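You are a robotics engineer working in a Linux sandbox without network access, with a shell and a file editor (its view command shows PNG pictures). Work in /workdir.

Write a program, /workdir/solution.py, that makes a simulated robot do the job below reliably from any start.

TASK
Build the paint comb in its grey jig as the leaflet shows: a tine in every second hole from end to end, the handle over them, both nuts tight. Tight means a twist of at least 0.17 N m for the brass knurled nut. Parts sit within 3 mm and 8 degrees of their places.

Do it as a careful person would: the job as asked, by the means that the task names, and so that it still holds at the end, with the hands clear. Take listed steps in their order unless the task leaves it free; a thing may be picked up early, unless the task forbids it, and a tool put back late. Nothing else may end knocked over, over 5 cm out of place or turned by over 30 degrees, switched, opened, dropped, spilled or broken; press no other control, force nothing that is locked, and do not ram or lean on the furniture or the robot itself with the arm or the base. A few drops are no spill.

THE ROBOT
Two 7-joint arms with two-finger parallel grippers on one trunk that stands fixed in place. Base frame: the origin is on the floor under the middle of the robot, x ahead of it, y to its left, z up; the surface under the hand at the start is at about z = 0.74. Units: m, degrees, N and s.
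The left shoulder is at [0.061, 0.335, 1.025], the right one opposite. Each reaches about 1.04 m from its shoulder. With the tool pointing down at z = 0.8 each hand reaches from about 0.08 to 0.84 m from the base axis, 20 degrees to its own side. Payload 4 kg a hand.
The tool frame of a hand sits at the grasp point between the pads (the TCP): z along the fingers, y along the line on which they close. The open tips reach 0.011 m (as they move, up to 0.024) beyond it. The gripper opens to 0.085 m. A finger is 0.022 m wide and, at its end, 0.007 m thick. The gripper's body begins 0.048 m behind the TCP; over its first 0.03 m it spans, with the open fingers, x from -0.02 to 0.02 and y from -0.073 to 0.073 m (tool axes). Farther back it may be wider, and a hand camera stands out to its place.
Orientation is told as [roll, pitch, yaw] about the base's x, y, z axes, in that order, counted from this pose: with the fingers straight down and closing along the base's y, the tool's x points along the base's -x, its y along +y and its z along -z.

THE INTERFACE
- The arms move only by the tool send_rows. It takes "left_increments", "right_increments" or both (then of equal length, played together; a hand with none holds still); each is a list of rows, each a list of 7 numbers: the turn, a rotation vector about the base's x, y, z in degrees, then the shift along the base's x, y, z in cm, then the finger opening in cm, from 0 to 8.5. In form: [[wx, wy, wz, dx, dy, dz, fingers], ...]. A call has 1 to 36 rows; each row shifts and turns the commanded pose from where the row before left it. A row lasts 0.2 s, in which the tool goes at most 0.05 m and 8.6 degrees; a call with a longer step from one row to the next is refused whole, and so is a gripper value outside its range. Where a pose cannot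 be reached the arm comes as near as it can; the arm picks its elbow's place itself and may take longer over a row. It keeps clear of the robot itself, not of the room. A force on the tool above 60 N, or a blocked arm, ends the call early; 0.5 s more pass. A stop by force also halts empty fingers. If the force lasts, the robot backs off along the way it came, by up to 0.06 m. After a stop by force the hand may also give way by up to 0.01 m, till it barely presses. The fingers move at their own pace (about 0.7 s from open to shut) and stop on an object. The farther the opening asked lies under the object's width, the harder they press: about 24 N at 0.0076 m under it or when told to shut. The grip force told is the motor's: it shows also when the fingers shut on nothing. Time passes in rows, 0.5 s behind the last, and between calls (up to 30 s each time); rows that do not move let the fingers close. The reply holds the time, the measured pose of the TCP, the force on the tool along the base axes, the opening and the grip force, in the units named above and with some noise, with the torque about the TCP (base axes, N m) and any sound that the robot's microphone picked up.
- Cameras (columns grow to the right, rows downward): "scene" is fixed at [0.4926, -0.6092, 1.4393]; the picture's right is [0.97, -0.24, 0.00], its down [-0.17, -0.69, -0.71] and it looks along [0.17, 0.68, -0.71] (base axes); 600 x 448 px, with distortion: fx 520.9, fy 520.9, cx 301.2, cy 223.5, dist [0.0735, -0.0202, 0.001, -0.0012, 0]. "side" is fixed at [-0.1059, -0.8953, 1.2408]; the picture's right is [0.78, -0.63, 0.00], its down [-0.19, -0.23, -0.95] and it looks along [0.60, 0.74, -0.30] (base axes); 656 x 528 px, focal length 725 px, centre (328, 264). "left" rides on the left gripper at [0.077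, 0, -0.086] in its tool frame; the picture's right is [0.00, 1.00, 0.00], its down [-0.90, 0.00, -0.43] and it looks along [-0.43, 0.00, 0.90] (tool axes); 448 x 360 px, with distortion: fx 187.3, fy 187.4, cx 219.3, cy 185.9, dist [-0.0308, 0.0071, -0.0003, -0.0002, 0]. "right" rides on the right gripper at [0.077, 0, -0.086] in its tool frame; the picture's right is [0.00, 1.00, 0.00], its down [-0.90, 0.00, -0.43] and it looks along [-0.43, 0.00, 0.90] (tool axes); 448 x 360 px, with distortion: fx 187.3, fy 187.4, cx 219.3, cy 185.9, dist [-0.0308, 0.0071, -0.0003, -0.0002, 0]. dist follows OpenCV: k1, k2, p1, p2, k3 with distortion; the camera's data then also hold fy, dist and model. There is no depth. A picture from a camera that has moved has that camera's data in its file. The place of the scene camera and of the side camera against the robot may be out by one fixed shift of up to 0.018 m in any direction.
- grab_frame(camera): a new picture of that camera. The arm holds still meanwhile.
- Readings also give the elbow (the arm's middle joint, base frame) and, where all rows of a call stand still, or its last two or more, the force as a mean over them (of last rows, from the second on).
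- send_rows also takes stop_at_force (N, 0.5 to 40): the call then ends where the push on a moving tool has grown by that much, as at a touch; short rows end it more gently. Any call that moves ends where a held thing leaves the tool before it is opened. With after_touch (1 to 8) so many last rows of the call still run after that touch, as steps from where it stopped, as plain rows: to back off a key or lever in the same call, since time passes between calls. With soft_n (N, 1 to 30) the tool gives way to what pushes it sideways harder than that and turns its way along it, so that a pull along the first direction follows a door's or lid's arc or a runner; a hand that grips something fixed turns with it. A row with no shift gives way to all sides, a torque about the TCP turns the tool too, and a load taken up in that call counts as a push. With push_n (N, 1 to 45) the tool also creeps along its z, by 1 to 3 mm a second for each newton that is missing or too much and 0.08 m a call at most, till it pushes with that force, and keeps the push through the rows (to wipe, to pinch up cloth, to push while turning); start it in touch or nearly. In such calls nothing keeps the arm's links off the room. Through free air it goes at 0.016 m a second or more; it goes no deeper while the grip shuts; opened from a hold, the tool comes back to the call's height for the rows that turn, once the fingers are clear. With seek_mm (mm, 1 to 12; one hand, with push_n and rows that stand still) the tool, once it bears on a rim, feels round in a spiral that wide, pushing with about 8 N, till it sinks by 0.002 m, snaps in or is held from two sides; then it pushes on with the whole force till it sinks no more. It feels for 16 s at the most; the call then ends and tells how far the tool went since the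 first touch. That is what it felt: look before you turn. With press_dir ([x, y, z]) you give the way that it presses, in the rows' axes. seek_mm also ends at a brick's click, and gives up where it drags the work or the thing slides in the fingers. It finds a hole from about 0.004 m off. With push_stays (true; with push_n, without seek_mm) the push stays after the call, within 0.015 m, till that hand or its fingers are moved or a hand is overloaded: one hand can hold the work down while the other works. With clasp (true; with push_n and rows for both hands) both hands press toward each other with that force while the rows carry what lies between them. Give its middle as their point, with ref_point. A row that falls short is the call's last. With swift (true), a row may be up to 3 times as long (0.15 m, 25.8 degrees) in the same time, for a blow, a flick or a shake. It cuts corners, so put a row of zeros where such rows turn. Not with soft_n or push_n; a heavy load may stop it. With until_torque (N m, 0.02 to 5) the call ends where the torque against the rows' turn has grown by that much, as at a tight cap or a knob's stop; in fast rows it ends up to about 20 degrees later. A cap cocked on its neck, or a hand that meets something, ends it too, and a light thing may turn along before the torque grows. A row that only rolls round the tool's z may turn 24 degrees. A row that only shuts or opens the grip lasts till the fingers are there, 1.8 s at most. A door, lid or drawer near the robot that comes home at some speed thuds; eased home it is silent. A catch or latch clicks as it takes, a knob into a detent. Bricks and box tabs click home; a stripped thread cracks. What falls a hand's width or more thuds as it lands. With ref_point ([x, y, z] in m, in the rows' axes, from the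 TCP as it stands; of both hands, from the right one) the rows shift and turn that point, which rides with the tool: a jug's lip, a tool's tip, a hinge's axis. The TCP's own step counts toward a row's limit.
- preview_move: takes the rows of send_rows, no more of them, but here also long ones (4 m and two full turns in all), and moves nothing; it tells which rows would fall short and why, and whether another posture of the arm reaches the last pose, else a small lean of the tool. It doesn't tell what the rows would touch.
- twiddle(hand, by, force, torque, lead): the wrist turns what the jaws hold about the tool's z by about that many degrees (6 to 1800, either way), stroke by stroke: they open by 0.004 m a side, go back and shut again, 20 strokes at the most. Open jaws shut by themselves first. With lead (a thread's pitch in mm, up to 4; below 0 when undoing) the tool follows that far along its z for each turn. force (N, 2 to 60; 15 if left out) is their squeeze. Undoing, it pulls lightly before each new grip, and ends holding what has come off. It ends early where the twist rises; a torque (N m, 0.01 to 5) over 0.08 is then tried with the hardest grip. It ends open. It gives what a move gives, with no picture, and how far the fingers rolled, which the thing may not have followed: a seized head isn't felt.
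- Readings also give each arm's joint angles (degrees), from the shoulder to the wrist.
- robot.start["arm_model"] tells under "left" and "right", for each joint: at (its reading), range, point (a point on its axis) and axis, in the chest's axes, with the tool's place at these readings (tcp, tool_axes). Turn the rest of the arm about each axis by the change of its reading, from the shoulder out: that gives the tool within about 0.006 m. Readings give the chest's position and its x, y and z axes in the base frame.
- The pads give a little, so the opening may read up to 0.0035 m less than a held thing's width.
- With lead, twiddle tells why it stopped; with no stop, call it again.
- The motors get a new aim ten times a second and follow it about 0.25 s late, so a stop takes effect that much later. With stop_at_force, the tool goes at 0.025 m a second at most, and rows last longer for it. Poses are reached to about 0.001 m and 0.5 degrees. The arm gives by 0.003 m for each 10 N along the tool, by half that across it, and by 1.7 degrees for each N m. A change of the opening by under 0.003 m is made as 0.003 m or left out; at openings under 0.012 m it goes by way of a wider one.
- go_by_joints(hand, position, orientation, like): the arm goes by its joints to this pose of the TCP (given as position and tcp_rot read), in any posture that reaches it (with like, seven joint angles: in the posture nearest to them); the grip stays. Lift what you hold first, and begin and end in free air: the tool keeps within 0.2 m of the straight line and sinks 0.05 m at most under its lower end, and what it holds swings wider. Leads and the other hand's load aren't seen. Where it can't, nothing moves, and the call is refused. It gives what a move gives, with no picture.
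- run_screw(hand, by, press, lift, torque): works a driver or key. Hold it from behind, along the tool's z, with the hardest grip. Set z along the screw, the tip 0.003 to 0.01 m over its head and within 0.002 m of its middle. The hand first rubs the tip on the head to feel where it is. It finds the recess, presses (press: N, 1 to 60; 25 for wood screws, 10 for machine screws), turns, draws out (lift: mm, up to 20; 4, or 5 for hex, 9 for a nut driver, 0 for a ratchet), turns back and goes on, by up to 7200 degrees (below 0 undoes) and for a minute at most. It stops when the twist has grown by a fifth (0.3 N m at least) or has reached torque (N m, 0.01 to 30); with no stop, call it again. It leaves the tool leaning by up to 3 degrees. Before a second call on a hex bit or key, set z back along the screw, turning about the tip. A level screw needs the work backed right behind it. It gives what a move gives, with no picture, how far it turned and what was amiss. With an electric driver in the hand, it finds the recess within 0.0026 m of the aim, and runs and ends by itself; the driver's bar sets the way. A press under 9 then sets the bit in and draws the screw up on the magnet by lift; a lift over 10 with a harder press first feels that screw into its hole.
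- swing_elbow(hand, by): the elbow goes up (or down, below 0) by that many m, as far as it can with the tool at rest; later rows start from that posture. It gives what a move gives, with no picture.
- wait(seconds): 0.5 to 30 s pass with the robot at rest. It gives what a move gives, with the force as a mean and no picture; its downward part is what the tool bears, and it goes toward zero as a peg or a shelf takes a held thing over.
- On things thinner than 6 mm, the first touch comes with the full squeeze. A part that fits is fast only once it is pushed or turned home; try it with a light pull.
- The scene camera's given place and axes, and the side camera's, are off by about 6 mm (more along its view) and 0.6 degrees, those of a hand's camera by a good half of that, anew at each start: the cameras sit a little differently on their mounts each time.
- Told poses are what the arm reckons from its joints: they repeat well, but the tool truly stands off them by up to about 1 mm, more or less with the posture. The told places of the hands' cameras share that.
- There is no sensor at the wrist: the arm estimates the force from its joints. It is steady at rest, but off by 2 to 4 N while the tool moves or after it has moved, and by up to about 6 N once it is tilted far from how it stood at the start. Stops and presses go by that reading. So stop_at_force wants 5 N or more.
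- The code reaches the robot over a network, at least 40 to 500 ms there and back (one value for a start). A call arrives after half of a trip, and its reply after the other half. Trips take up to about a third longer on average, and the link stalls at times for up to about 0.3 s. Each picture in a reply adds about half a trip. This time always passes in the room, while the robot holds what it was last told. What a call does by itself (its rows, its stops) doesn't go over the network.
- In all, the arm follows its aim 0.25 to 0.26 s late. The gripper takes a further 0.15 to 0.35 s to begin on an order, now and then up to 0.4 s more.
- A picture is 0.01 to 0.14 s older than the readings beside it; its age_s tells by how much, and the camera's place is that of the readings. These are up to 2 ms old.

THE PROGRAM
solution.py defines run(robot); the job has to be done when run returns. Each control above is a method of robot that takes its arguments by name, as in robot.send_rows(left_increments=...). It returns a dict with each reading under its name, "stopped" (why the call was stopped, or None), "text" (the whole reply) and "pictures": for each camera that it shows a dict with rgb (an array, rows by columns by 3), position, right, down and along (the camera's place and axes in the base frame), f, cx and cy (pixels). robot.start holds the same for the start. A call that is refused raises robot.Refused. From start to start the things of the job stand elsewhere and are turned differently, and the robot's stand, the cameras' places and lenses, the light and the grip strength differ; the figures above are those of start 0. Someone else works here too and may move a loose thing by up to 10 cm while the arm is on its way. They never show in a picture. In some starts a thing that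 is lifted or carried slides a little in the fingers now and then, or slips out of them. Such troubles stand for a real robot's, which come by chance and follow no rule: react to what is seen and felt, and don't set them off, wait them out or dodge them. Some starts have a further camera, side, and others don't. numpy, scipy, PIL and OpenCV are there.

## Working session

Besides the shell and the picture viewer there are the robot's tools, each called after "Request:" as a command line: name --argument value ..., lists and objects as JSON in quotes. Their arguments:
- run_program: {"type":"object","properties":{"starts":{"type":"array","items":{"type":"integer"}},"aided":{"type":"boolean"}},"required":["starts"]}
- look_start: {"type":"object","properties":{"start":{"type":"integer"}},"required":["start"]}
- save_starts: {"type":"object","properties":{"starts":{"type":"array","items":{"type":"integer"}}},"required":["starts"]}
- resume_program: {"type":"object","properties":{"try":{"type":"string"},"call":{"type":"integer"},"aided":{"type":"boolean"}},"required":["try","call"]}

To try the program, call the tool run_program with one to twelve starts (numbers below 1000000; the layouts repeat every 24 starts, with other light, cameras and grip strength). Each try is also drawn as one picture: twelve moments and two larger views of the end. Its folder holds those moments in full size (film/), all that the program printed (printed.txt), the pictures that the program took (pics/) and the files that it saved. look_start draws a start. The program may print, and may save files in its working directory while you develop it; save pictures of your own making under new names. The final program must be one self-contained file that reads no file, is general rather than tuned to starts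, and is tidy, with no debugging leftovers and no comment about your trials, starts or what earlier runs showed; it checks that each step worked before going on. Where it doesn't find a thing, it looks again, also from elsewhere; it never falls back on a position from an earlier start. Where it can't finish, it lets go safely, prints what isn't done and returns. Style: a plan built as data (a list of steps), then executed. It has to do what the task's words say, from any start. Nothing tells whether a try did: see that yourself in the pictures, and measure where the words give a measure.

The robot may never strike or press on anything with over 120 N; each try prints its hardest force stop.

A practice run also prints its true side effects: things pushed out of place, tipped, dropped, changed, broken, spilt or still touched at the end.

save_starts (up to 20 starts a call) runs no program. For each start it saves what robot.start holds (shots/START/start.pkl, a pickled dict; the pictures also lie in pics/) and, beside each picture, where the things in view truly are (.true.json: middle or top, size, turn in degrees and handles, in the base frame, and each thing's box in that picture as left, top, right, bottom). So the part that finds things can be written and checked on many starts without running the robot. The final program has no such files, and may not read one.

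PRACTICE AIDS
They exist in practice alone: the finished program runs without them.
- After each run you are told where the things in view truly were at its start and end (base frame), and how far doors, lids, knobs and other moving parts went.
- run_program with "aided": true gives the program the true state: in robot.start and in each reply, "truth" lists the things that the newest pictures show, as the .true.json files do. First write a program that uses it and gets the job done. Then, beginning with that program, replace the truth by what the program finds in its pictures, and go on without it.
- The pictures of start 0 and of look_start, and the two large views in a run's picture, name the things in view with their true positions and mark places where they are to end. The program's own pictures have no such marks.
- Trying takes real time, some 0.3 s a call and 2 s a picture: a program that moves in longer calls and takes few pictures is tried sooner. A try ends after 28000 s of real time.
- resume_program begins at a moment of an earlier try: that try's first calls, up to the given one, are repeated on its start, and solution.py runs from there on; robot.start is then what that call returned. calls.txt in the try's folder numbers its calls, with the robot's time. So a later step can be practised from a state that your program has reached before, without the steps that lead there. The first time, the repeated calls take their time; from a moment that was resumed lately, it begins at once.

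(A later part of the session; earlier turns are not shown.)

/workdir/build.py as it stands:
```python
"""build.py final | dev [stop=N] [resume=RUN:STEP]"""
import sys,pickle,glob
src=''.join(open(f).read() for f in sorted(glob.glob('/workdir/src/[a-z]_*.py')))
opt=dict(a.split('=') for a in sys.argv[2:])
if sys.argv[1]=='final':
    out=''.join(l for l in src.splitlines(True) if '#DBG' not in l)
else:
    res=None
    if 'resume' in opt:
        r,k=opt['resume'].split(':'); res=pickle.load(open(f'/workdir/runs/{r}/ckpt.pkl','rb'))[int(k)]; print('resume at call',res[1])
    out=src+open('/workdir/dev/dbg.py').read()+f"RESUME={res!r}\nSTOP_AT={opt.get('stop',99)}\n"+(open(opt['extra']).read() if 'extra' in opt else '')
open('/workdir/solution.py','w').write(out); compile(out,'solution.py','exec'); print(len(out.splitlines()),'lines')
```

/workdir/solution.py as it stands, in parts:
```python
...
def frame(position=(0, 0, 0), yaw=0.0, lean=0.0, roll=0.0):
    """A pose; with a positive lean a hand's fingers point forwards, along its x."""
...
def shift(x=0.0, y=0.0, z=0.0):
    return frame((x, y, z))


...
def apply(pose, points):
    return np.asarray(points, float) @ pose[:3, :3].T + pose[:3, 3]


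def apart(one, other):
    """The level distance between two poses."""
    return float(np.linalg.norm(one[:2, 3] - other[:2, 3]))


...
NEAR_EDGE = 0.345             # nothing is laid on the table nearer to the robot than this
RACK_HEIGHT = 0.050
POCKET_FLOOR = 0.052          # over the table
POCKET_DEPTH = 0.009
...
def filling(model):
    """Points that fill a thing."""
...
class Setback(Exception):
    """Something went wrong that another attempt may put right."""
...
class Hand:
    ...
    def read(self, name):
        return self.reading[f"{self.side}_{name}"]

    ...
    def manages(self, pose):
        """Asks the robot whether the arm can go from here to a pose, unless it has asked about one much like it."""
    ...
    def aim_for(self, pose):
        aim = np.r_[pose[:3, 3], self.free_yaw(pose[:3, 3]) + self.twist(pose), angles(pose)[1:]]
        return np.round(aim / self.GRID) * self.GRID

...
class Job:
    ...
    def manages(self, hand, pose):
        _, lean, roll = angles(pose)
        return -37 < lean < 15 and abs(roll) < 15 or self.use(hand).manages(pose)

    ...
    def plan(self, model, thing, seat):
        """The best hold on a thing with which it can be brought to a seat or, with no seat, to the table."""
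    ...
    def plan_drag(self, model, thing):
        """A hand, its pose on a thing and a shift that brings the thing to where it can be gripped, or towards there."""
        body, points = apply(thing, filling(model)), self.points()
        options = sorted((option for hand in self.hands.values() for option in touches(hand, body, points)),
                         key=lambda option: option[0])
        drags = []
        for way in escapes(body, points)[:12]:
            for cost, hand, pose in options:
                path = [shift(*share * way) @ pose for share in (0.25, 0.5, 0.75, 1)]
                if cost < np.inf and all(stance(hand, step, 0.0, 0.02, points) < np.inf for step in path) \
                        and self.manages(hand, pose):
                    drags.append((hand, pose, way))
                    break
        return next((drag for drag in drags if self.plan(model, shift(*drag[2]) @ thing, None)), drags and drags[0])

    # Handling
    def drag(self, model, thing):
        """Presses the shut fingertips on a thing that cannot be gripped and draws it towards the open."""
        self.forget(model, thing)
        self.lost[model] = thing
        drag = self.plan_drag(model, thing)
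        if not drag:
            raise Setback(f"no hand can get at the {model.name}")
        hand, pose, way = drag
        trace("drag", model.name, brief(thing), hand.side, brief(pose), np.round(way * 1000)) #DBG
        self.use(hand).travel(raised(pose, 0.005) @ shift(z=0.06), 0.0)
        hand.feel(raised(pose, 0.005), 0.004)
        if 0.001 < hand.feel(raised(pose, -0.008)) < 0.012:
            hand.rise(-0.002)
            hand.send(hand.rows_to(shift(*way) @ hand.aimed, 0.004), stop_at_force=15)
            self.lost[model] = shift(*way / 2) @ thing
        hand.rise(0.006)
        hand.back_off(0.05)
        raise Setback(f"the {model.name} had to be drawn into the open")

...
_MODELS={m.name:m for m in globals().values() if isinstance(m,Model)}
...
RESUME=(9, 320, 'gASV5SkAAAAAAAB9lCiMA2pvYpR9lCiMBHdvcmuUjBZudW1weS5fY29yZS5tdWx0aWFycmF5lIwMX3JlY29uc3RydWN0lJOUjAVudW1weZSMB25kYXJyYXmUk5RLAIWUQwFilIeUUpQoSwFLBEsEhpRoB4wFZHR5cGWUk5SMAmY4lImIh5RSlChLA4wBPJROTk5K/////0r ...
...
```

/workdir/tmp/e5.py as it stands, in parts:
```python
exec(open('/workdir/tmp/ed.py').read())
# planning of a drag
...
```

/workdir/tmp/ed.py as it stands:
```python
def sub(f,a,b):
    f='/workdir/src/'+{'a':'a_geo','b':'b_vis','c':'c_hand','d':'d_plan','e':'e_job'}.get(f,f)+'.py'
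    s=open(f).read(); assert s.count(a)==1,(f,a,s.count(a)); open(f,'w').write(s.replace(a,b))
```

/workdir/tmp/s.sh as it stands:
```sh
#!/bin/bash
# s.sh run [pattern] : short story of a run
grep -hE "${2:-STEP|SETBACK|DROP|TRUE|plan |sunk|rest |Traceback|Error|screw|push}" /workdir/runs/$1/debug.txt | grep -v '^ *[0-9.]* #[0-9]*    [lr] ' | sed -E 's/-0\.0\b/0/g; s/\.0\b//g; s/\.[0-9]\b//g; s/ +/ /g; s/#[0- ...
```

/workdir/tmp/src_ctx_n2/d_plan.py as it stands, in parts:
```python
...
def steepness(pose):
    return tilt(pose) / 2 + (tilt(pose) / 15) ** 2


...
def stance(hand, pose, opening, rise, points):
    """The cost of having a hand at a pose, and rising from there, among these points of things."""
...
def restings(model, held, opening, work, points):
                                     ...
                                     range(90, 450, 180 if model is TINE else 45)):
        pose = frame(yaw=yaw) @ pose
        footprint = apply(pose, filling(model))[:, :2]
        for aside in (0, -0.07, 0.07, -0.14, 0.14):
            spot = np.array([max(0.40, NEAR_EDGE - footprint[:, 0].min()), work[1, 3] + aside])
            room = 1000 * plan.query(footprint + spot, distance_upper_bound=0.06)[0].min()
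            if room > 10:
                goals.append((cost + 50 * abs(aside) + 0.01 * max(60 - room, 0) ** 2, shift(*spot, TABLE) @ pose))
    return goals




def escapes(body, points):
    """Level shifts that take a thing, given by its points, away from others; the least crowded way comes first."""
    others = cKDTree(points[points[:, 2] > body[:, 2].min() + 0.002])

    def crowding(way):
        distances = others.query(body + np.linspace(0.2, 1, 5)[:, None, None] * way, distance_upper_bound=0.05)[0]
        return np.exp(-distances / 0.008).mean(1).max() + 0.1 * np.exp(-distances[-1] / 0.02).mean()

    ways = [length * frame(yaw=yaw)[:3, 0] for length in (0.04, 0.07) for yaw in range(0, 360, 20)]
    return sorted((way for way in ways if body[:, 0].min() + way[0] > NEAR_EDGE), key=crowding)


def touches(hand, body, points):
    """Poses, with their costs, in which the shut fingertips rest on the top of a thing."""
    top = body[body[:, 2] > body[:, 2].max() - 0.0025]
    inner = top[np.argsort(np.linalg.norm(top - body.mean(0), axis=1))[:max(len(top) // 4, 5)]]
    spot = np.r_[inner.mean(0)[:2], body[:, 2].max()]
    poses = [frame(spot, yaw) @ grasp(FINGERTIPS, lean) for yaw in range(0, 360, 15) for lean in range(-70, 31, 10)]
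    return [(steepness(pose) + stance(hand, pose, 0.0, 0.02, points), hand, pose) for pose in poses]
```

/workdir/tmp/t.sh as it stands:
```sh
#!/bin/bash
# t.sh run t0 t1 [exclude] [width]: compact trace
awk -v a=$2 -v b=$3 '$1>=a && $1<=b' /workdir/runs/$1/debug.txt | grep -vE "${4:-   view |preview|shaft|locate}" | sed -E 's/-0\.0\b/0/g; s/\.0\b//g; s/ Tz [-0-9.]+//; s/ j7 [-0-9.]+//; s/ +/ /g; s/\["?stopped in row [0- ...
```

Request:
resume_program --try "026_start3" --call 320

```text
start 3: the program ran to its end; ended at 597 s after 37 calls; force stops 0; side effects: none; picture: runs/028_start3/film.png
truly, at the start (base frame, m): grey comb jig middle [0.624, 0.044, 0.77], turned -173.0 degrees; drilled comb bar middle [0.611, 0.322, 0.772], turned 168.0 degrees; green-headed tine middle [0.528, -0.155, 0.78], turned -90.0 degrees; green-headed tine middle [0.578, -0.155, 0.78], turned -90.0 degrees; green-headed tine middle [0.628, -0.155, 0.78], turned -90.0 degrees; green-headed tine middle [0.678, -0.155, 0.78], turned -90.0 degrees; green-headed tine middle [0.728, -0.155, 0.78], turned -90.0 degrees; teal comb handle middle [0.569, 0.486, 0.768], turned 46.0 degrees; brass knurled nut middle [0.578, -0.117, 0.754], turned -90.0 degrees; brass knurled nut middle [0.683, -0.212, 0.754], turned 118.0 degrees; comb tine board middle [0.628, -0.2, 0.769], turned -90.0 degrees; comb bar board middle [0.595, 0.406, 0.744], turned -87.0 degrees
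truly, at the end (base frame, m): grey comb jig middle [0.624, 0.044, 0.77], turned -173.0 degrees; drilled comb bar middle [0.624, 0.043, 0.815], turned -173.0 degrees; green-headed tine middle [0.624, 0.044, 0.789], turned -62.0 degrees; green-headed tine middle [0.554, 0.036, 0.789], turned -61.0 degrees; green-headed tine middle [0.589, 0.039, 0.789], turned -68.0 degrees; green-headed tine middle [0.693, 0.052, 0.789], turned -29.0 degrees; green-headed tine middle [0.659, 0.047, 0.789], turned -68.0 degrees; teal comb handle middle [0.624, 0.043, 0.83], turned 7.0 degrees; brass knurled nut middle [0.578, -0.117, 0.754], turned -90.0 degrees; brass knurled nut middle [0.683, -0.212, 0.754], turned 118.0 degrees; comb bar board middle [0.595, 0.406, 0.744], turned -87.0 degrees
The comb is built.
```

```bash
cd /workdir; grep -v "   view" runs/028_start3/debug.txt | cut -c1-330 | head -24; cat runs/028_start3/calls.txt | sed -n 319,325p
```

```text
   0.0 #320 STEP 9 set the handle over the tines
 531.8 #321 unwound left [26.8, 18.6, 66.6, 99.9, -17.6, 73.2, -98.0] t: 531.8
left_position: [0.4099, 0.4798, 1.0204]
left_tcp_rot: [0.1, 0.1, -38.2]
left_ft_force: [2.5, -1.3, 1.0]
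left_torque: [0.2, 0.4, 0.16]
left_grip_width: 0.0851
left_grasp_force: 0.1
left_joint 
 536.1 #322    r 18 (409.9 -479.5 1020.3|-137.1 0.3 0.4) e[-0.1 0.5 0.3 0.4 0.3 0.4] F [-0.91, 1.61, 0.73] Tz 0.14 w 0.0212 0.0 j7 63.8   
 538.2 #323    l 7 (502.0 526.3 889.6|-28.2 -0.0 0.1) e[0.0 0.3 -0.4 -0.2 -0.0 0.1] F [1.18, -1.13, 0.57] Tz 0.03 w 0.0851 0.0 j7 -95.6   
 541.8 #325    l 13 (604.1 556.5 889.7|-118.0 0.1 0.1) e[0.1 -0.5 -0.3 0.0 0.1 0.1] F [0.64, -0.23, 1.48] Tz 0.14 w 0.0851 0.1 j7 -23.7   
 545.3 #327    l 13 (635.4 454.2 889.9|152.2 -0.0 0.0) e[0.4 -0.8 -0.1 0.2 -0.0 0.0] F [0.79, -0.31, -0.23] Tz -0.19 w 0.0851 0.1 j7 45.2   
 548.9 #329    l 13 (533.9 424.1 890.3|62.1 0.2 -0.2) e[-0.1 0.1 0.3 0.1 0.2 -0.2] F [1.99, 0.6, 1.3] Tz -0.13 w 0.0851 0.0 j7 121.5   
 548.9 #330 locate handle [((568.3 484.5 745.6|-133.6 2.6 0.0), (0.91))]
 548.9 #330 stock handle [(568.3 484.5 745.6|-133.6 2.6 0.0)] 
 548.9 #330 plan handle (568.3 484.5 745.6|-133.6 2.6 0.0)  2.9 (left, (569.3 485.5 793.2|-133.6 0.0 0.0), (0, 0, 0.0316))
 555.0 #331    l 25 (569.5 485.8 869.5|-133.4 -0.1 0.2) e[0.5 -0.2 -0.5 0.1 -0.1 0.2] F [0.24, -0.52, 0.0] Tz 0.03 w 0.032 0.0 j7 -13.4   
 555.0 #332 sighted handle (568.3 484.2 745.5|-133.2 2.6 0.0) 1.0 off (0.1 0.2 -0.1|0.4 -0.0 0.0)
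 556.8 #333    l 4 (569.5 484.8 827.4|-132.9 0.1 0.1) e[0.5 -0.2 -0.6 0.1 0.1 0.1] F [-0.33, -1.1, 0.6] Tz -0.03 w 0.032 0.1 j7 -12.7   
 559.3 #334    l 9 (568.8 485.1 793.1|-132.9 0.1 0.1) e[-0.2 0.1 0.1 0.1 0.1 0.1] F [0.6, -2.0, 1.3] Tz 0.01 w 0.032 0.0 j7 -11.5  6 
 559.3 #335 sighted handle (568.4 484.4 745.5|-133.3 2.6 0.0) 1.0 off (-0.2 -0.0 0.0|-0.0 0.0 0.0)
 560.9 #336    l 1 (569.1 485.0 792.6|-132.9 0.1 0.1) e[0.1 0.0 -0.4 0.1 0.1 0.1] F [0.49, -1.97, 1.66] Tz -0.01 w 0.0179 32.6 j7 -11.5   
 562.1 #337    l 3 (568.9 485.1 828.7|-132.9 -0.0 0.2) e[-0.1 0.1 0.7 0.1 -0.0 0.2] F [-0.1, -1.0, 0.2] Tz 0.01 w 0.0179 32.8 j7 -12.8   
319 527.4 s send_rows
320 527.5 s grab_frame
321 531.8 s go_by_joints
322 536.1 s send_rows
323 538.2 s send_rows
324 538.4 s grab_frame
325 541.8 s send_rows
```

```bash
cd /workdir; tmp/s.sh 026_start22 | tail -22; grep -n "DROP\|no hand" runs/026_start22/debug.txt | cut -c1-140 | tail -6; echo; tmp/s.sh 026_start1 | tail -14;  grep -n "DROP\|no hand" runs/026_start1/debug.txt | cut -c1-140 | tail -5
```

```text
 313 plan tine (396 150 746|-89 84 0) 79 (left, (396 168 766|90 -55 0))
 330 DROP tine row 3 (440 151 899|80 -72 0)
 356 plan tine (445 290 746|-95 84 0) relay 6 (left, (446 296 767|-95 0 0))
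 373 DROP tine row 2 (436 270 860|-119 84 -1)
 386 TRUE tine err [ 1. -0. -1.] tilt 84 84 w (-260 10 -45|-109 84 0)
 386 plan tine (420 242 746|-124 84 0) 80 (left, (427 251 769|-124 35 0))
 423 sunk tine 0
 428 STEP 9 set the handle over the tines
 442 TRUE handle err [-0. 1. -1.] tilt 3 3 w (-147 439 -24|-94 2 0)
 442 plan handle (642 632 745|-108 2 0) 2 (left, (642 633 792|-108 0 0))
 460 DROP handle row 13 (683 209 869|165 -0 -0)
 475 TRUE handle err [ 0. -0. 0.] tilt 0 0 w (1 41 -18|178 -0 0)
 475 plan handle (685 209 751|163 -0 0) inf None
 475 plan handle (685 209 751|163 -0 0) relay inf None
 475 !! no hand can get at the handle
 488 TRUE handle err [-0. -0. 0.] tilt 0 0 w (1 41 -18|178 -0 0)
 488 plan handle (685 210 751|163 -0 0) inf None
 488 plan handle (685 210 751|163 -0 0) relay inf None
 488 !! no hand can get at the handle
 501 TRUE handle err [-0. -0. -0.] tilt 0 0 w (1 41 -19|178 -0 0)
 501 plan handle (684 209 750|163 -0 0) inf None
 501 plan handle (684 209 750|163 -0 0) relay inf None
295: 298.8 #179 DROP tine row 0 (706.9 161.9 862.8|165.6 -0.1 0.0)
334: 330.1 #209 DROP tine row 3 (440.1 151.5 899.2|80.9 -72.4 0.7)
370: 373.0 #233 DROP tine row 2 (436.8 270.9 860.4|-119.1 84.6 -1.1)
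450: 460.5 #286 DROP handle row 13 (683.7 209.9 869.2|165.8 -0.1 -0.6)
465: 475.2 #294 SETBACK set the handle over the tines no hand can get at the handle
479: 488.2 #302 SETBACK set the handle over the tines no hand can get at the handle

 99 plan tine (672 -98 799|0 0 0) 15 (left, (668 -96 827|150 -10 0))
 113 DROP tine row 0 (669 -56 902|142 0 0)
 129 TRUE tine err [1. 0. 1.] tilt 0 0 w (248 -6 12|89 0 0)
 129 plan tine (672 -97 799|0 0 0) 15 (left, (669 -95 827|150 -10 0))
 156 DROP tine row 4 (677 221 823|90 0 -0)
 170 STEP 5 put a tine into hole 3
 170 TRUE tine err [1. 1. 1.] tilt 0 0 w (247 42 12|89 0 0)
 170 plan tine (722 -96 799|0 0 0) 25 (left, (720 -95 827|150 -20 0))
 187 DROP tine row 4 (693 79 902|159 0 0)
 202 plan tine (734 50 746|97 84 0) relay inf None
 202 !! no hand can get at the tine
 217 plan tine (735 49 746|98 84 0) relay inf None
 217 !! no hand can get at the tine
 230 plan tine (734 49 746|97 84 0) relay inf None
104: 113.5 #60 DROP tine row 0 (669.8 -56.1 902.0|142.6 0.0 0.3)
139: 156.8 #83 DROP tine row 4 (677.5 221.4 823.4|90.8 0.2 -0.4)
166: 187.3 #99 DROP tine row 4 (693.9 79.2 902.9|159.6 -0.0 0.3)
182: 202.9 #107 SETBACK put a tine into hole 3 no hand can get at the tine
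195: 217.0 #115 SETBACK put a tine into hole 3 no hand can get at the tine
```

```bash
cd /workdir; python - <<'E'
exec(open('tmp/ed.py').read())
sub('d','''    return goals




def escapes(body, points):
    """Level shifts that take a thing, given by its points, away from others; the least crowded way comes first."""
''','''    return goals


def escapes(body, work, points):
    """Level shifts that take a thing, given by its points, away from others; the least crowded way comes first."""
''')
sub('d','''    return sorted((way for way in ways if body[:, 0].min() + way[0] > NEAR_EDGE), key=crowding)
''','''    least, most = NEAR_EDGE - body[:, 0].min(), max(work[0, 3] + BEHIND_JIG - body[:, 0].max(), 0)
    return sorted((way for way in ways if least < way[0] < most), key=crowding)
''')
sub('a','''RACK_HEIGHT = 0.050
''','''BEHIND_JIG = 0.13             # nor farther behind the jig's middle, where the leaflet stands
RACK_HEIGHT = 0.050
''')
sub('e','''        """A hand, its pose on a thing and a shift that brings the thing to where it can be gripped, or towards there."""
        body, points = apply(thing, filling(model)), self.points()
        options = sorted((option for hand in self.hands.values() for option in touches(hand, body, points)),
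                         key=lambda option: option[0])
        drags = []
        for way in escapes(body, points)[:12]:
            for cost, hand, pose in options:
                path = [shift(*share * way) @ pose for share in (0.25, 0.5, 0.75, 1)]
                if cost < np.inf and all(stance(hand, step, 0.0, 0.02, points) < np.inf for step in path) \\
                        and self.manages(hand, pose):
                    drags.append((hand, pose, way))
                    break
        return next((drag for drag in drags if self.plan(model, shift(*drag[2]) @ thing, None)), drags and drags[0])
''','''        """A hand, its pose on a thing and a shift that brings the thing to where it can be gripped."""
        def passes(hand, pose, way):
            path = (shift(*share * way) @ pose for share in (0.25, 0.5, 0.75, 1))
            return all(stance(hand, step, 0.0, 0.02, points) < np.inf for step in path) and self.manages(hand, pose)

        body, points = apply(thing, filling(model)), self.points()
        options = touches(self.hands.values(), body, points)
        for way in escapes(body, self.work, points)[:12]:
            touch = next((touch for touch in options if passes(*touch, way)), None)
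            if touch and self.plan(model, shift(*way) @ thing, None):
                return *touch, way
        raise Setback(f"no hand can get at the {model.name}")
''')
sub('e','''        drag = self.plan_drag(model, thing)
        if not drag:
            raise Setback(f"no hand can get at the {model.name}")
        hand, pose, way = drag
''','''        hand, pose, way = self.plan_drag(model, thing)
''')
sub('d','''def touches(hand, body, points):
    """Poses, with their costs, in which the shut fingertips rest on the top of a thing."""
''','''def touches(hands, body, points):
    """Hands and the poses, the best first, in which their shut fingertips rest on the top of a thing."""
''')
sub('d','''    return [(steepness(pose) + stance(hand, pose, 0.0, 0.02, points), hand, pose) for pose in poses]''','''    options = [(steepness(pose) + stance(hand, pose, 0.0, 0.02, points), hand, pose)
               for hand, pose in product(hands, poses)]
    return [(hand, pose) for cost, hand, pose in sorted(options, key=lambda option: option[0]) if cost < np.inf]''')
E
tail -c 300 src/d_plan.py | cat -A | tail -5
cat > dev/lostlab.py <<'E'

# ---- lost lab: resume at a later call of a step, with a thing lost
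import os
_ck=checkpoint
def checkpoint(job,number,name):
    r=_ck(job,number,name)
    if r and number==RESUME[0]:
        side,name,place,gone,call=LOST; _S['calls']=call
        for h in job.hands.values():
            h.reading=job.robot.start; h.opening=min(round(h.read('grip_width'),3),.085); h.aim=h.aim_for(h.pose); h.load=None
        job.hand=job.hands[side]; m=_MODELS[name]
        job.loose[m]=[p for p in job.loose[m] if apart(p,frame((*gone,0)))>0.03]; job.lost[m]=frame(place)
    return r
E
cat > tmp/lost.sh <<'E'
#!/bin/bash
# lost.sh RUN STEP "LOST tuple"
cd /workdir; python build.py dev resume=$1:$2 stop=$(($2+1)) extra=dev/lostlab.py; echo "LOST=$3" >> solution.py
E
chmod +x tmp/lost.sh; sed -n 450,466p runs/026_start22/debug.txt | cut -c1-120;  tmp/lost.sh 026_start22 9 "('left','handle',(0.685,0.209,0.75),(0.642,0.632),294)"
```

```text
e(0, 360, 15) for lean in range(-70, 31, 10)]$
    options = [(steepness(pose) + stance(hand, pose, 0.0, 0.02, points), hand, pose)$
               for hand, pose in product(hands, poses)]$
    return [(hand, pose) for cost, hand, pose in sorted(options, key=lambda option: option[0]) if cost < np.inf]$
 460.5 #286 DROP handle row 13 (683.7 209.9 869.2|165.8 -0.1 -0.6)
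 460.5 #286 SETBACK set the handle over the tines the handle slipped out of the fingers
 464.9 #287    l 19 (620.0 168.2 890.6|33.2 0.1 0.1) e[-1.0 0.2 0.6 -0.3 0.1 0.1] F [-0.7, -0.91, 1.19] Tz 0.19 w 0.0853
 464.9 #288    view 91
 468.4 #289    l 13 (724.7 147.2 890.5|123.0 0.1 0.2) e[-0.3 0.2 0.5 -0.5 0.1 0.2] F [-1.58, -0.43, 0.21] Tz 0.11 w 0.08
 468.4 #290    view 92
 471.8 #291    l 13 (746.1 251.6 890.8|-146.8 0.1 0.2) e[0.1 0.6 0.8 -0.3 0.1 0.2] F [-1.29, -1.06, -0.22] Tz 0.04 w 0.0
 471.8 #292    view 93
 475.2 #293    l 13 (641.4 272.7 890.1|-56.7 -0.0 -0.1) e[-0.6 0.7 0.1 -0.2 -0.0 -0.1] F [-1.74, 0.09, 0.98] Tz 0.1 w 0.
 475.2 #294    view 94
 475.2 #294 locate handle [((685.1 209.8 751.1|163.7 -0.1 -0.0), (0.97)), ((893.1 126.8 815.0|-87.4 -3.5 -160.6), (0.13)
 475.2 #294 stock handle [(685.1 209.8 751.1|163.7 -0.1 -0.0)] 
 475.2 #294 TRUE handle err [ 0. -0.  0.] tilt 0 0 w (1.5 41.2 -18.8|178.4 -0.1 -0.0)
 475.2 #294 plan handle (685.1 209.8 751.1|163.7 -0.1 -0.0)  inf None
 475.2 #294 plan handle (685.1 209.8 751.1|163.7 -0.1 -0.0) relay inf None
 475.2 #294 SETBACK set the handle over the tines no hand can get at the handle
 477.9 #295    l 3 (643.8 271.1 890.5|-56.8 -0.1 -0.2) e[0.8 -0.9 0.5 -0.3 -0.1 -0.2] F [-1.65, -0.9, 1.2] Tz 0.05 w 0.0
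resume at call 268
1857 lines
```

Request:
resume_program --try "026_start22" --call 294

```text
start 22: the program ran to its end; ended at 625 s after 83 calls; force stops 0; side effects: none; picture: runs/029_start22/film.png
truly, at the start (base frame, m): grey comb jig middle [0.674, 0.17, 0.77], turned 165.0 degrees; drilled comb bar middle [0.676, 0.446, 0.772], turned -9.0 degrees; green-headed tine middle [0.573, -0.041, 0.78], turned -92.0 degrees; green-headed tine middle [0.623, -0.043, 0.78], turned -92.0 degrees; green-headed tine middle [0.673, -0.044, 0.78], turned -92.0 degrees; green-headed tine middle [0.723, -0.046, 0.78], turned -92.0 degrees; green-headed tine middle [0.773, -0.047, 0.78], turned -92.0 degrees; teal comb handle middle [0.643, 0.632, 0.768], turned 71.0 degrees; brass knurled nut middle [0.621, -0.133, 0.754], turned -92.0 degrees; brass knurled nut middle [0.721, -0.136, 0.754], turned -92.0 degrees; comb tine board middle [0.672, -0.089, 0.769], turned -92.0 degrees
truly, at the end (base frame, m): grey comb jig middle [0.674, 0.17, 0.77], turned 165.0 degrees; drilled comb bar middle [0.673, 0.171, 0.815], turned -15.0 degrees; green-headed tine middle [0.606, 0.19, 0.789], turned -87.0 degrees; green-headed tine middle [0.741, 0.153, 0.789], turned 90.0 degrees; green-headed tine middle [0.639, 0.18, 0.789], turned -85.0 degrees; green-headed tine middle [0.674, 0.171, 0.789], turned -94.0 degrees; green-headed tine middle [0.707, 0.162, 0.789], turned -86.0 degrees; teal comb handle middle [0.673, 0.171, 0.83], turned -15.0 degrees; brass knurled nut middle [0.621, -0.133, 0.754], turned -92.0 degrees; brass knurled nut middle [0.721, -0.136, 0.754], turned -92.0 degrees; comb bar board middle [0.65, 0.549, 0.744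], turned -82.0 degrees
set the handle over the tines: the handle had to be drawn into the open
set the handle over the tines: the handle was laid down for a better grip
The comb is built.
```

```bash
cd /workdir; tmp/t.sh 029_start22 0 580 "   view |preview|shaft|locate|sighted" 170 | head -50
```

```text
 0 #268 STEP 9 set the handle over the tines
 476.6 #295 l 3 (644.4 270.3 889.9|-56.8 -0.1 -0.2) e[0.4 -0.7 -0.1 -0.3 -0.1 -0.2] F [-1 -0 -0] w 0.0853 0.1 
 480.1 #297 l 13 (747.6 249.7 890.1|-146.7 0.2 -0.1) e[0.6 -0.3 0.1 -0.2 0.2 -0.1] F [-0 -0 0] w 0.0853 0 
 483.6 #299 l 13 (726.6 146.3 890.5|123.1 0.2 0) e[0.6 -0.7 0.5 -0.4 0.2 0] F [-2 -0 -0] w 0.0853 0 
 487 #301 l 13 (623.5 167.3 889.8|33.3 0.2 -0.2) e[0.5 -0.7 -0.2 -0.2 0.2 -0.2] F [-1 -0 0] w 0.0853 0 
 487 #302 stock handle [(684.8 210 750.8|163.7 -0.1 0)] 
 487 #302 plan handle (684.8 210 750.8|163.7 -0.1 0) inf None
 487 #302 plan handle (684.8 210 750.8|163.7 -0.1 0) relay inf None
 487 #302 plan handle (672.7 278.9 750.8|163.7 -0.1 0) relay 2.4 (left, (672.6 278.9 798.5|163.7 0 0), (0, 0, 0.0316))
 487 #302 drag handle (684.8 210 750.8|163.7 -0.1 0) left (686.2 210.5 819.5|165 0 0) [-12. 69. 0.]
 494.2 #303 l 20 (686 209 885.3|164.7 0.1 0.1) e[0 -1 0.3 -0.3 0.1 0.1] F [-1 -1 -0] w 0 20.5 
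 497.9 #304 l 15 (685.7 209.2 825.5|164.7 0.1 0) e[-0.3 -0.8 0.5 -0.3 0.1 0] F [-1.2, 0.1, 0] w 0 20.9 6 
 499.7 #305 l 7 (686.2 208.7 819.9|164.6 0.1 0.1) e[0.2 -1.3 7.9 -0.4 0.1 0.1] F [-1.9, -0.1, 1] w 0 20.2 6 STOP
 501.2 #306 l 5 (686.1 208.8 819.9|164.6 0 0.1) e[0.1 -1.2 7.9 -0.4 0 0.1] F [-2 0 0] w 0 20.6 6 STOP
 502 #307 l 1 (686.3 208.4 819.8|165.1 -0.1 0.1) e[0.3 -0.6 1.8 0.6 -0.1 0.1] F [-2 -0 3] w 0 24.8 
 506.2 #308 l 18 (673.4 277.1 817.9|165.2 0 0.1) e[-0.6 -0.9 -0.1 0.7 0 0.1] F [-1 -0 0] w 0 19.8 15 
 507 #309 l 1 (673.3 276.9 824|165.1 0 0.1) e[-0.7 -1.1 0 0.6 0 0.1] F [-2 -0 0] w 0 20.2 
 508.4 #310 l 4 (673 277.2 873.4|165.1 0 0.1) e[-1 -0.8 -0.6 0.6 0 0.1] F [-2, -0.1, -0.4] w 0 19.9 
 508.4 #310 SETBACK set the handle over the tines the handle had to be drawn into the open
 513.1 #311 l 20 (618.6 200.1 890.3|36.6 0.2 -0.2) e[-0.4 0.1 0.3 0.1 0.2 -0.2] F [-0 0 0] w 0.0847 0.1 
 516.5 #313 l 13 (723.1 183.8 890.9|126.3 0 0.3) e[-0.9 -0.2 0.9 -0.2 0 0.3] F [-1 -0 -0] w 0.0847 0.1 
 519.9 #315 l 13 (738.8 288.5 890.5|-143.7 0.2 0.2) e[-0.2 -0.5 0.5 -0.2 0.2 0.2] F [-1, -0.84, 1.07] w 0.0847 0 
 523.4 #317 l 13 (634.4 304.8 890.7|-53.6 0.2 -0.1) e[0.4 -0.2 0.7 -0.1 0.2 -0.1] F [-1 -0 0] w 0.0847 0.1 
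 523.4 #318 stock handle [(688.6 268.1 757.3|164.9 -0.1 101.1)] 
 523.4 #318 plan handle (688.6 268.1 757.3|164.9 -0.1 101.1) inf None
 523.4 #321 plan handle (688.6 268.1 757.3|164.9 -0.1 101.1) relay 64.2 (left, (696.8 298.2 772.3|164.9 0 11.1), (0, 0, 0.0278))
 532.2 #322 l 22 (702.1 315.1 868.5|165.1 0 11) e[0.1 -0.9 0.5 0.1 0 0] F [-1 -0 0] w 0.0479 0.1 
 533.9 #324 l 4 (699.3 303.7 808.6|165.1 0 11) e[0.3 -1.3 0.6 0.1 0 0] F [-1 -0 -0] w 0.0479 0.1 
 535.1 #325 l 3 (699 304.7 808.6|165.1 0 11) e[0 -0.3 0.6 0.1 0 0] F [-1 -0 -0] w 0.0479 0.1 
 537.5 #326 l 9 (697.2 297.6 773.4|165.1 0.1 11) e[0.2 -0.4 0.4 0.1 0.1 0] F [-1 0 0] w 0.0479 0 6 
 539.2 #328 l 1 (697.4 298 773.9|165.1 0 11) e[0.4 0 0.9 0.1 0 0] F [-1 0 0] w 0.034 32.4 
 540.4 #329 l 3 (697.5 297.7 808.4|165 0.1 11) e[0.5 -0.3 0.4 0 0.1 0] F [-0.7, -0.2, -1] w 0.034 31.7 
 544.7 #330 l 18 (428.7 159.8 807.5|135 0.1 -59.8) e[0.7 -0.2 0.5 0 0.1 0.2] F [0 0 1] w 0.034 32.1 
 544.7 #330 rest (431.1 164.4 746.9|135 0 30) (428.2 160.3 781.9|135.1 0.1 -60)
 547.1 #331 l 9 (428.7 159.7 782.4|135 -0.2 -59.9) e[0.7 -0.3 1.4 0 -0.2 0.1] F [1, 1.1, 5.3] w 0.034 31.6 6 
 547.9 #332 l 1 (428.7 159.7 782.4|135 -0.2 -59.9) e[0.7 -0.3 0.4 0 -0.2 0.1] F [1 1 3] w 0.034 32.2 
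 549.6 #333 l 1 (428.7 159.7 782.4|135 -0.2 -59.9) e[0.7 -0.3 0.4 0 -0.2 0.1] F [1 1 3] w 0.0422 0 
 551 #334 l 4 (397.3 128.1 807|135 -0.2 -59.8) e[0.3 -0.9 0 0 -0.2 0.2] F [0 -0 4] w 0.0422 0.1 
 551 #334 SETBACK set the handle over the tines the handle was laid down for a better grip
 552.7 #335 l 5 (360.4 91.7 838|135 -0.2 -59.9) e[0.4 0.7 1 0 -0.2 0.1] F [0 -0 1] w 0.0422 0 
 557.7 #336 l 21 (370.4 144.2 890.4|21.5 0 0.2) e[0.4 0.2 0.4 0 0 0.2] F [-0 -1 -0] w 0.0853 0.1 
 561.1 #338 l 13 (467.3 102.3 890.2|111.5 0.2 0.2) e[0.3 0.3 0.2 0 0.2 0.2] F [-1 -0 -0] w 0.0853 0.1 
 564.6 #340 l 13 (509.2 199.4 890|-158.7 0.1 0.2) e[0.2 0.4 0 -0.2 0.1 0.2] F [-1 -1 0] w 0.0853 0 
 568 #342 l 13 (412 241.5 890.8|-68.8 0.1 0.2) e[0 0.5 0.8 -0.3 0.1 0.2] F [-2 -0 0] w 0.0853 0 
 568 #343 stock handle [(427.4 159.7 739.7|134.9 0 0)] 
 568 #343 plan handle (427.4 159.7 739.7|134.9 0 0) 0.9 (left, (427.4 159.7 787.4|134.9 0 0), (0, 0, 0.0316))
 574.6 #344 l 24 (427.2 159.3 870.4|134.9 0 0.1) e[0.2 -0.7 0.4 -0.1 0 0.1] F [-1 0 -0] w 0.032 0.1 
 576.2 #346 l 4 (426.8 159.8 823|134.9 0 0.1) e[-0.2 -0.2 0 -0.1 0 0.1] F [-1 -0 0] w 0.032 0 
 578.7 #347 l 9 (426.6 159.2 787.9|134.9 0.1 0.2) e[-0.4 -0.8 -0.1 -0.1 0.1 0.2] F [-1, 0.4, 0.3] w 0.032 0 6 
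```

View /workdir/runs/029_start22/film.png

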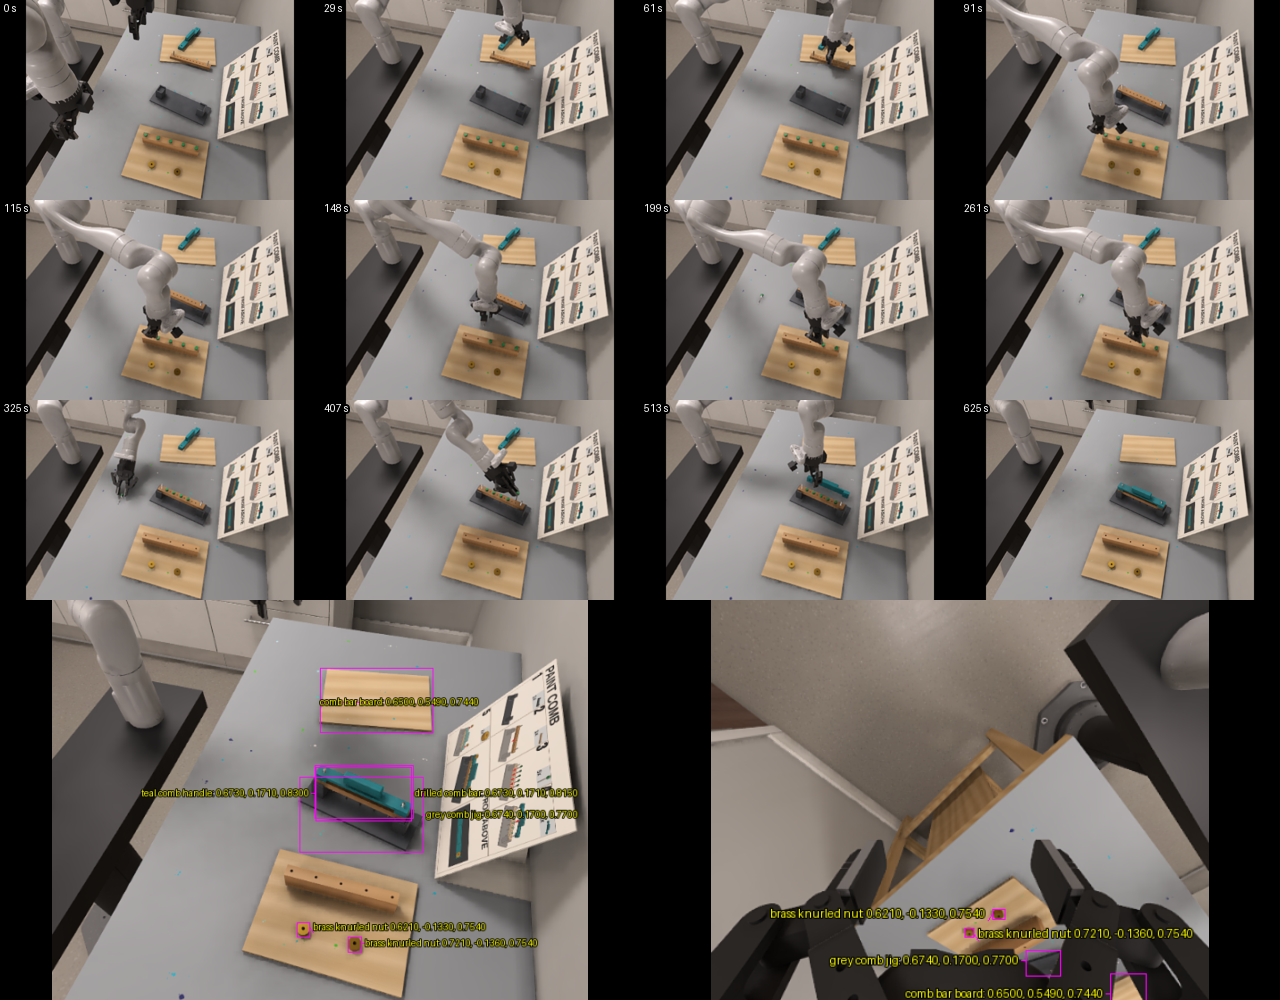

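```bash
cd /workdir; sed -n 166,184p runs/026_start1/debug.txt | cut -c1-150 | grep -v "   view";  tmp/lost.sh 026_start1 5 "('left','tine',(0.734,0.05,0.746),(0.722,-0.096),107)"
```

```text
 187.3 #99 DROP tine row 4 (693.9 79.2 902.9|159.6 -0.0 0.3)
 187.3 #99 SETBACK put a tine into hole 3 the tine slipped out of the fingers
 192.1 #100    l 20 (666.2 149.0 889.6|-66.6 0.2 -0.5) e[1.2 1.0 -0.4 0.4 0.2 -0.5] F [-0.51, 1.49, 0.37] Tz 0.22 w 0.0853 0.1 j7 -119.0  
 195.7 #102    l 13 (725.8 122.0 889.0|-156.6 0.1 -0.5) e[1.8 1.0 -1.0 0.4 0.1 -0.5] F [-0.61, 1.22, 0.54] Tz 0.08 w 0.0853 0.0 j7 -38.9  
 199.3 #104    l 13 (687.2 27.6 890.0|113.5 0.1 -0.4) e[1.2 -0.4 0.0 0.5 0.1 -0.4] F [-1.13, 1.03, -0.25] Tz 0.02 w 0.0853 0.0 j7 40.2  
 202.9 #106    l 13 (626.8 50.2 889.5|23.4 -0.0 -0.7) e[1.8 0.2 -0.5 0.4 -0.0 -0.7] F [0.23, 0.52, -0.53] Tz -0.03 w 0.0853 0.0 j7 121.7  
 202.9 #107 shaft (734.7 50.1 746.6|97.5 87.0 0.0) 87.0 746.9 0.87 0.6
 202.9 #107 shaft (480.7 286.1 746.8|157.5 69.0 180.0) 111.0 744.9 0.34 0.05
 202.9 #107 shaft (891.9 182.2 815.6|34.0 56.0 0.0) 56.0 818.7 0.25 0.4
 202.9 #107 locate tine [((734.7 50.1 746.3|97.5 84.5 0.0), (1.0)), ((623.3 -98.6 799.0|0.0 0.0 0.0), (1.04)), ((573.5 -99.9 799.0|0.0 0.0 0.0), (0.85
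 202.9 #107 stock tine [(772.5 -95.0 799.0|0.0 0.0 0.0), (572.8 -100.3 799.0|0.0 0.0 0.0), (622.7 -99.1 799.0|0.0 0.0 0.0), (734.7 50.1 746.3|97.5 84.
 202.9 #107 plan tine (734.7 50.1 746.3|97.5 84.5 0.0) relay inf None
 202.9 #107 SETBACK put a tine into hole 3 no hand can get at the tine
 206.2 #108    l 4 (664.5 22.4 890.7|21.9 0.1 0.0) e[-0.5 0.4 0.7 -0.1 0.1 0.0] F [-0.43, 0.74, 0.83] Tz -0.03 w 0.0853 0.1 j7 125.1  
resume at call 91
1857 lines
```

Request:
resume_program --try "026_start1" --call 107

```text
start 1: the program ran to its end; ended at 678 s after 244 calls; force stops 0; side effects: none; picture: runs/030_start1/film.png
truly, at the start (base frame, m): grey comb jig middle [0.678, 0.15, 0.77], turned -90.0 degrees; drilled comb bar middle [0.661, 0.422, 0.772], turned -13.0 degrees; green-headed tine middle [0.572, -0.101, 0.78], turned -89.0 degrees; green-headed tine middle [0.622, -0.1, 0.78], turned -89.0 degrees; green-headed tine middle [0.672, -0.098, 0.78], turned -89.0 degrees; green-headed tine middle [0.722, -0.097, 0.78], turned -89.0 degrees; green-headed tine middle [0.772, -0.096, 0.78], turned -89.0 degrees; teal comb handle middle [0.615, 0.569, 0.771], turned -176.0 degrees; brass knurled nut middle [0.616, -0.17, 0.754], turned -24.0 degrees; brass knurled nut middle [0.709, -0.06, 0.754], turned 59.0 degrees; comb tine board middle [0.673, -0.143, 0.769], turned -89.0 degrees
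truly, at the end (base frame, m): grey comb jig middle [0.678, 0.15, 0.77], turned -90.0 degrees; drilled comb bar middle [0.678, 0.15, 0.815], turned -90.0 degrees; green-headed tine middle [0.572, -0.101, 0.78], turned -89.0 degrees; green-headed tine middle [0.622, -0.1, 0.78], turned -89.0 degrees; green-headed tine middle [0.679, 0.219, 0.789], turned -154.0 degrees; green-headed tine middle [0.679, 0.184, 0.789], turned -165.0 degrees; green-headed tine middle [0.772, -0.096, 0.78], turned -89.0 degrees; teal comb handle middle [0.615, 0.569, 0.771], turned -176.0 degrees; brass knurled nut middle [0.616, -0.17, 0.754], turned -24.0 degrees; brass knurled nut middle [0.709, -0.059, 0.754], turned 59.0 degrees; comb bar board middle [0.622, 0.475, 0.744], turned -78.0 degrees
put a tine into hole 3: the tine had to be drawn into the open
put a tine into hole 3: the tine had to be drawn into the open
put a tine into hole 3: the tine had to be drawn into the open
put a tine into hole 3: the tine had to be drawn into the open
put a tine into hole 3: the tine had to be drawn into the open
put a tine into hole 3: the fingers did not shut on the tine
put a tine into hole 3: the tine had to be drawn into the open
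put a tine into hole 3: the tine had to be drawn into the open
put a tine into hole 3: the fingers did not shut on the tine
put a tine into hole 3: the fingers did not shut on the tine
put a tine into hole 3: the tine was laid down for a better grip
The comb is built.
```

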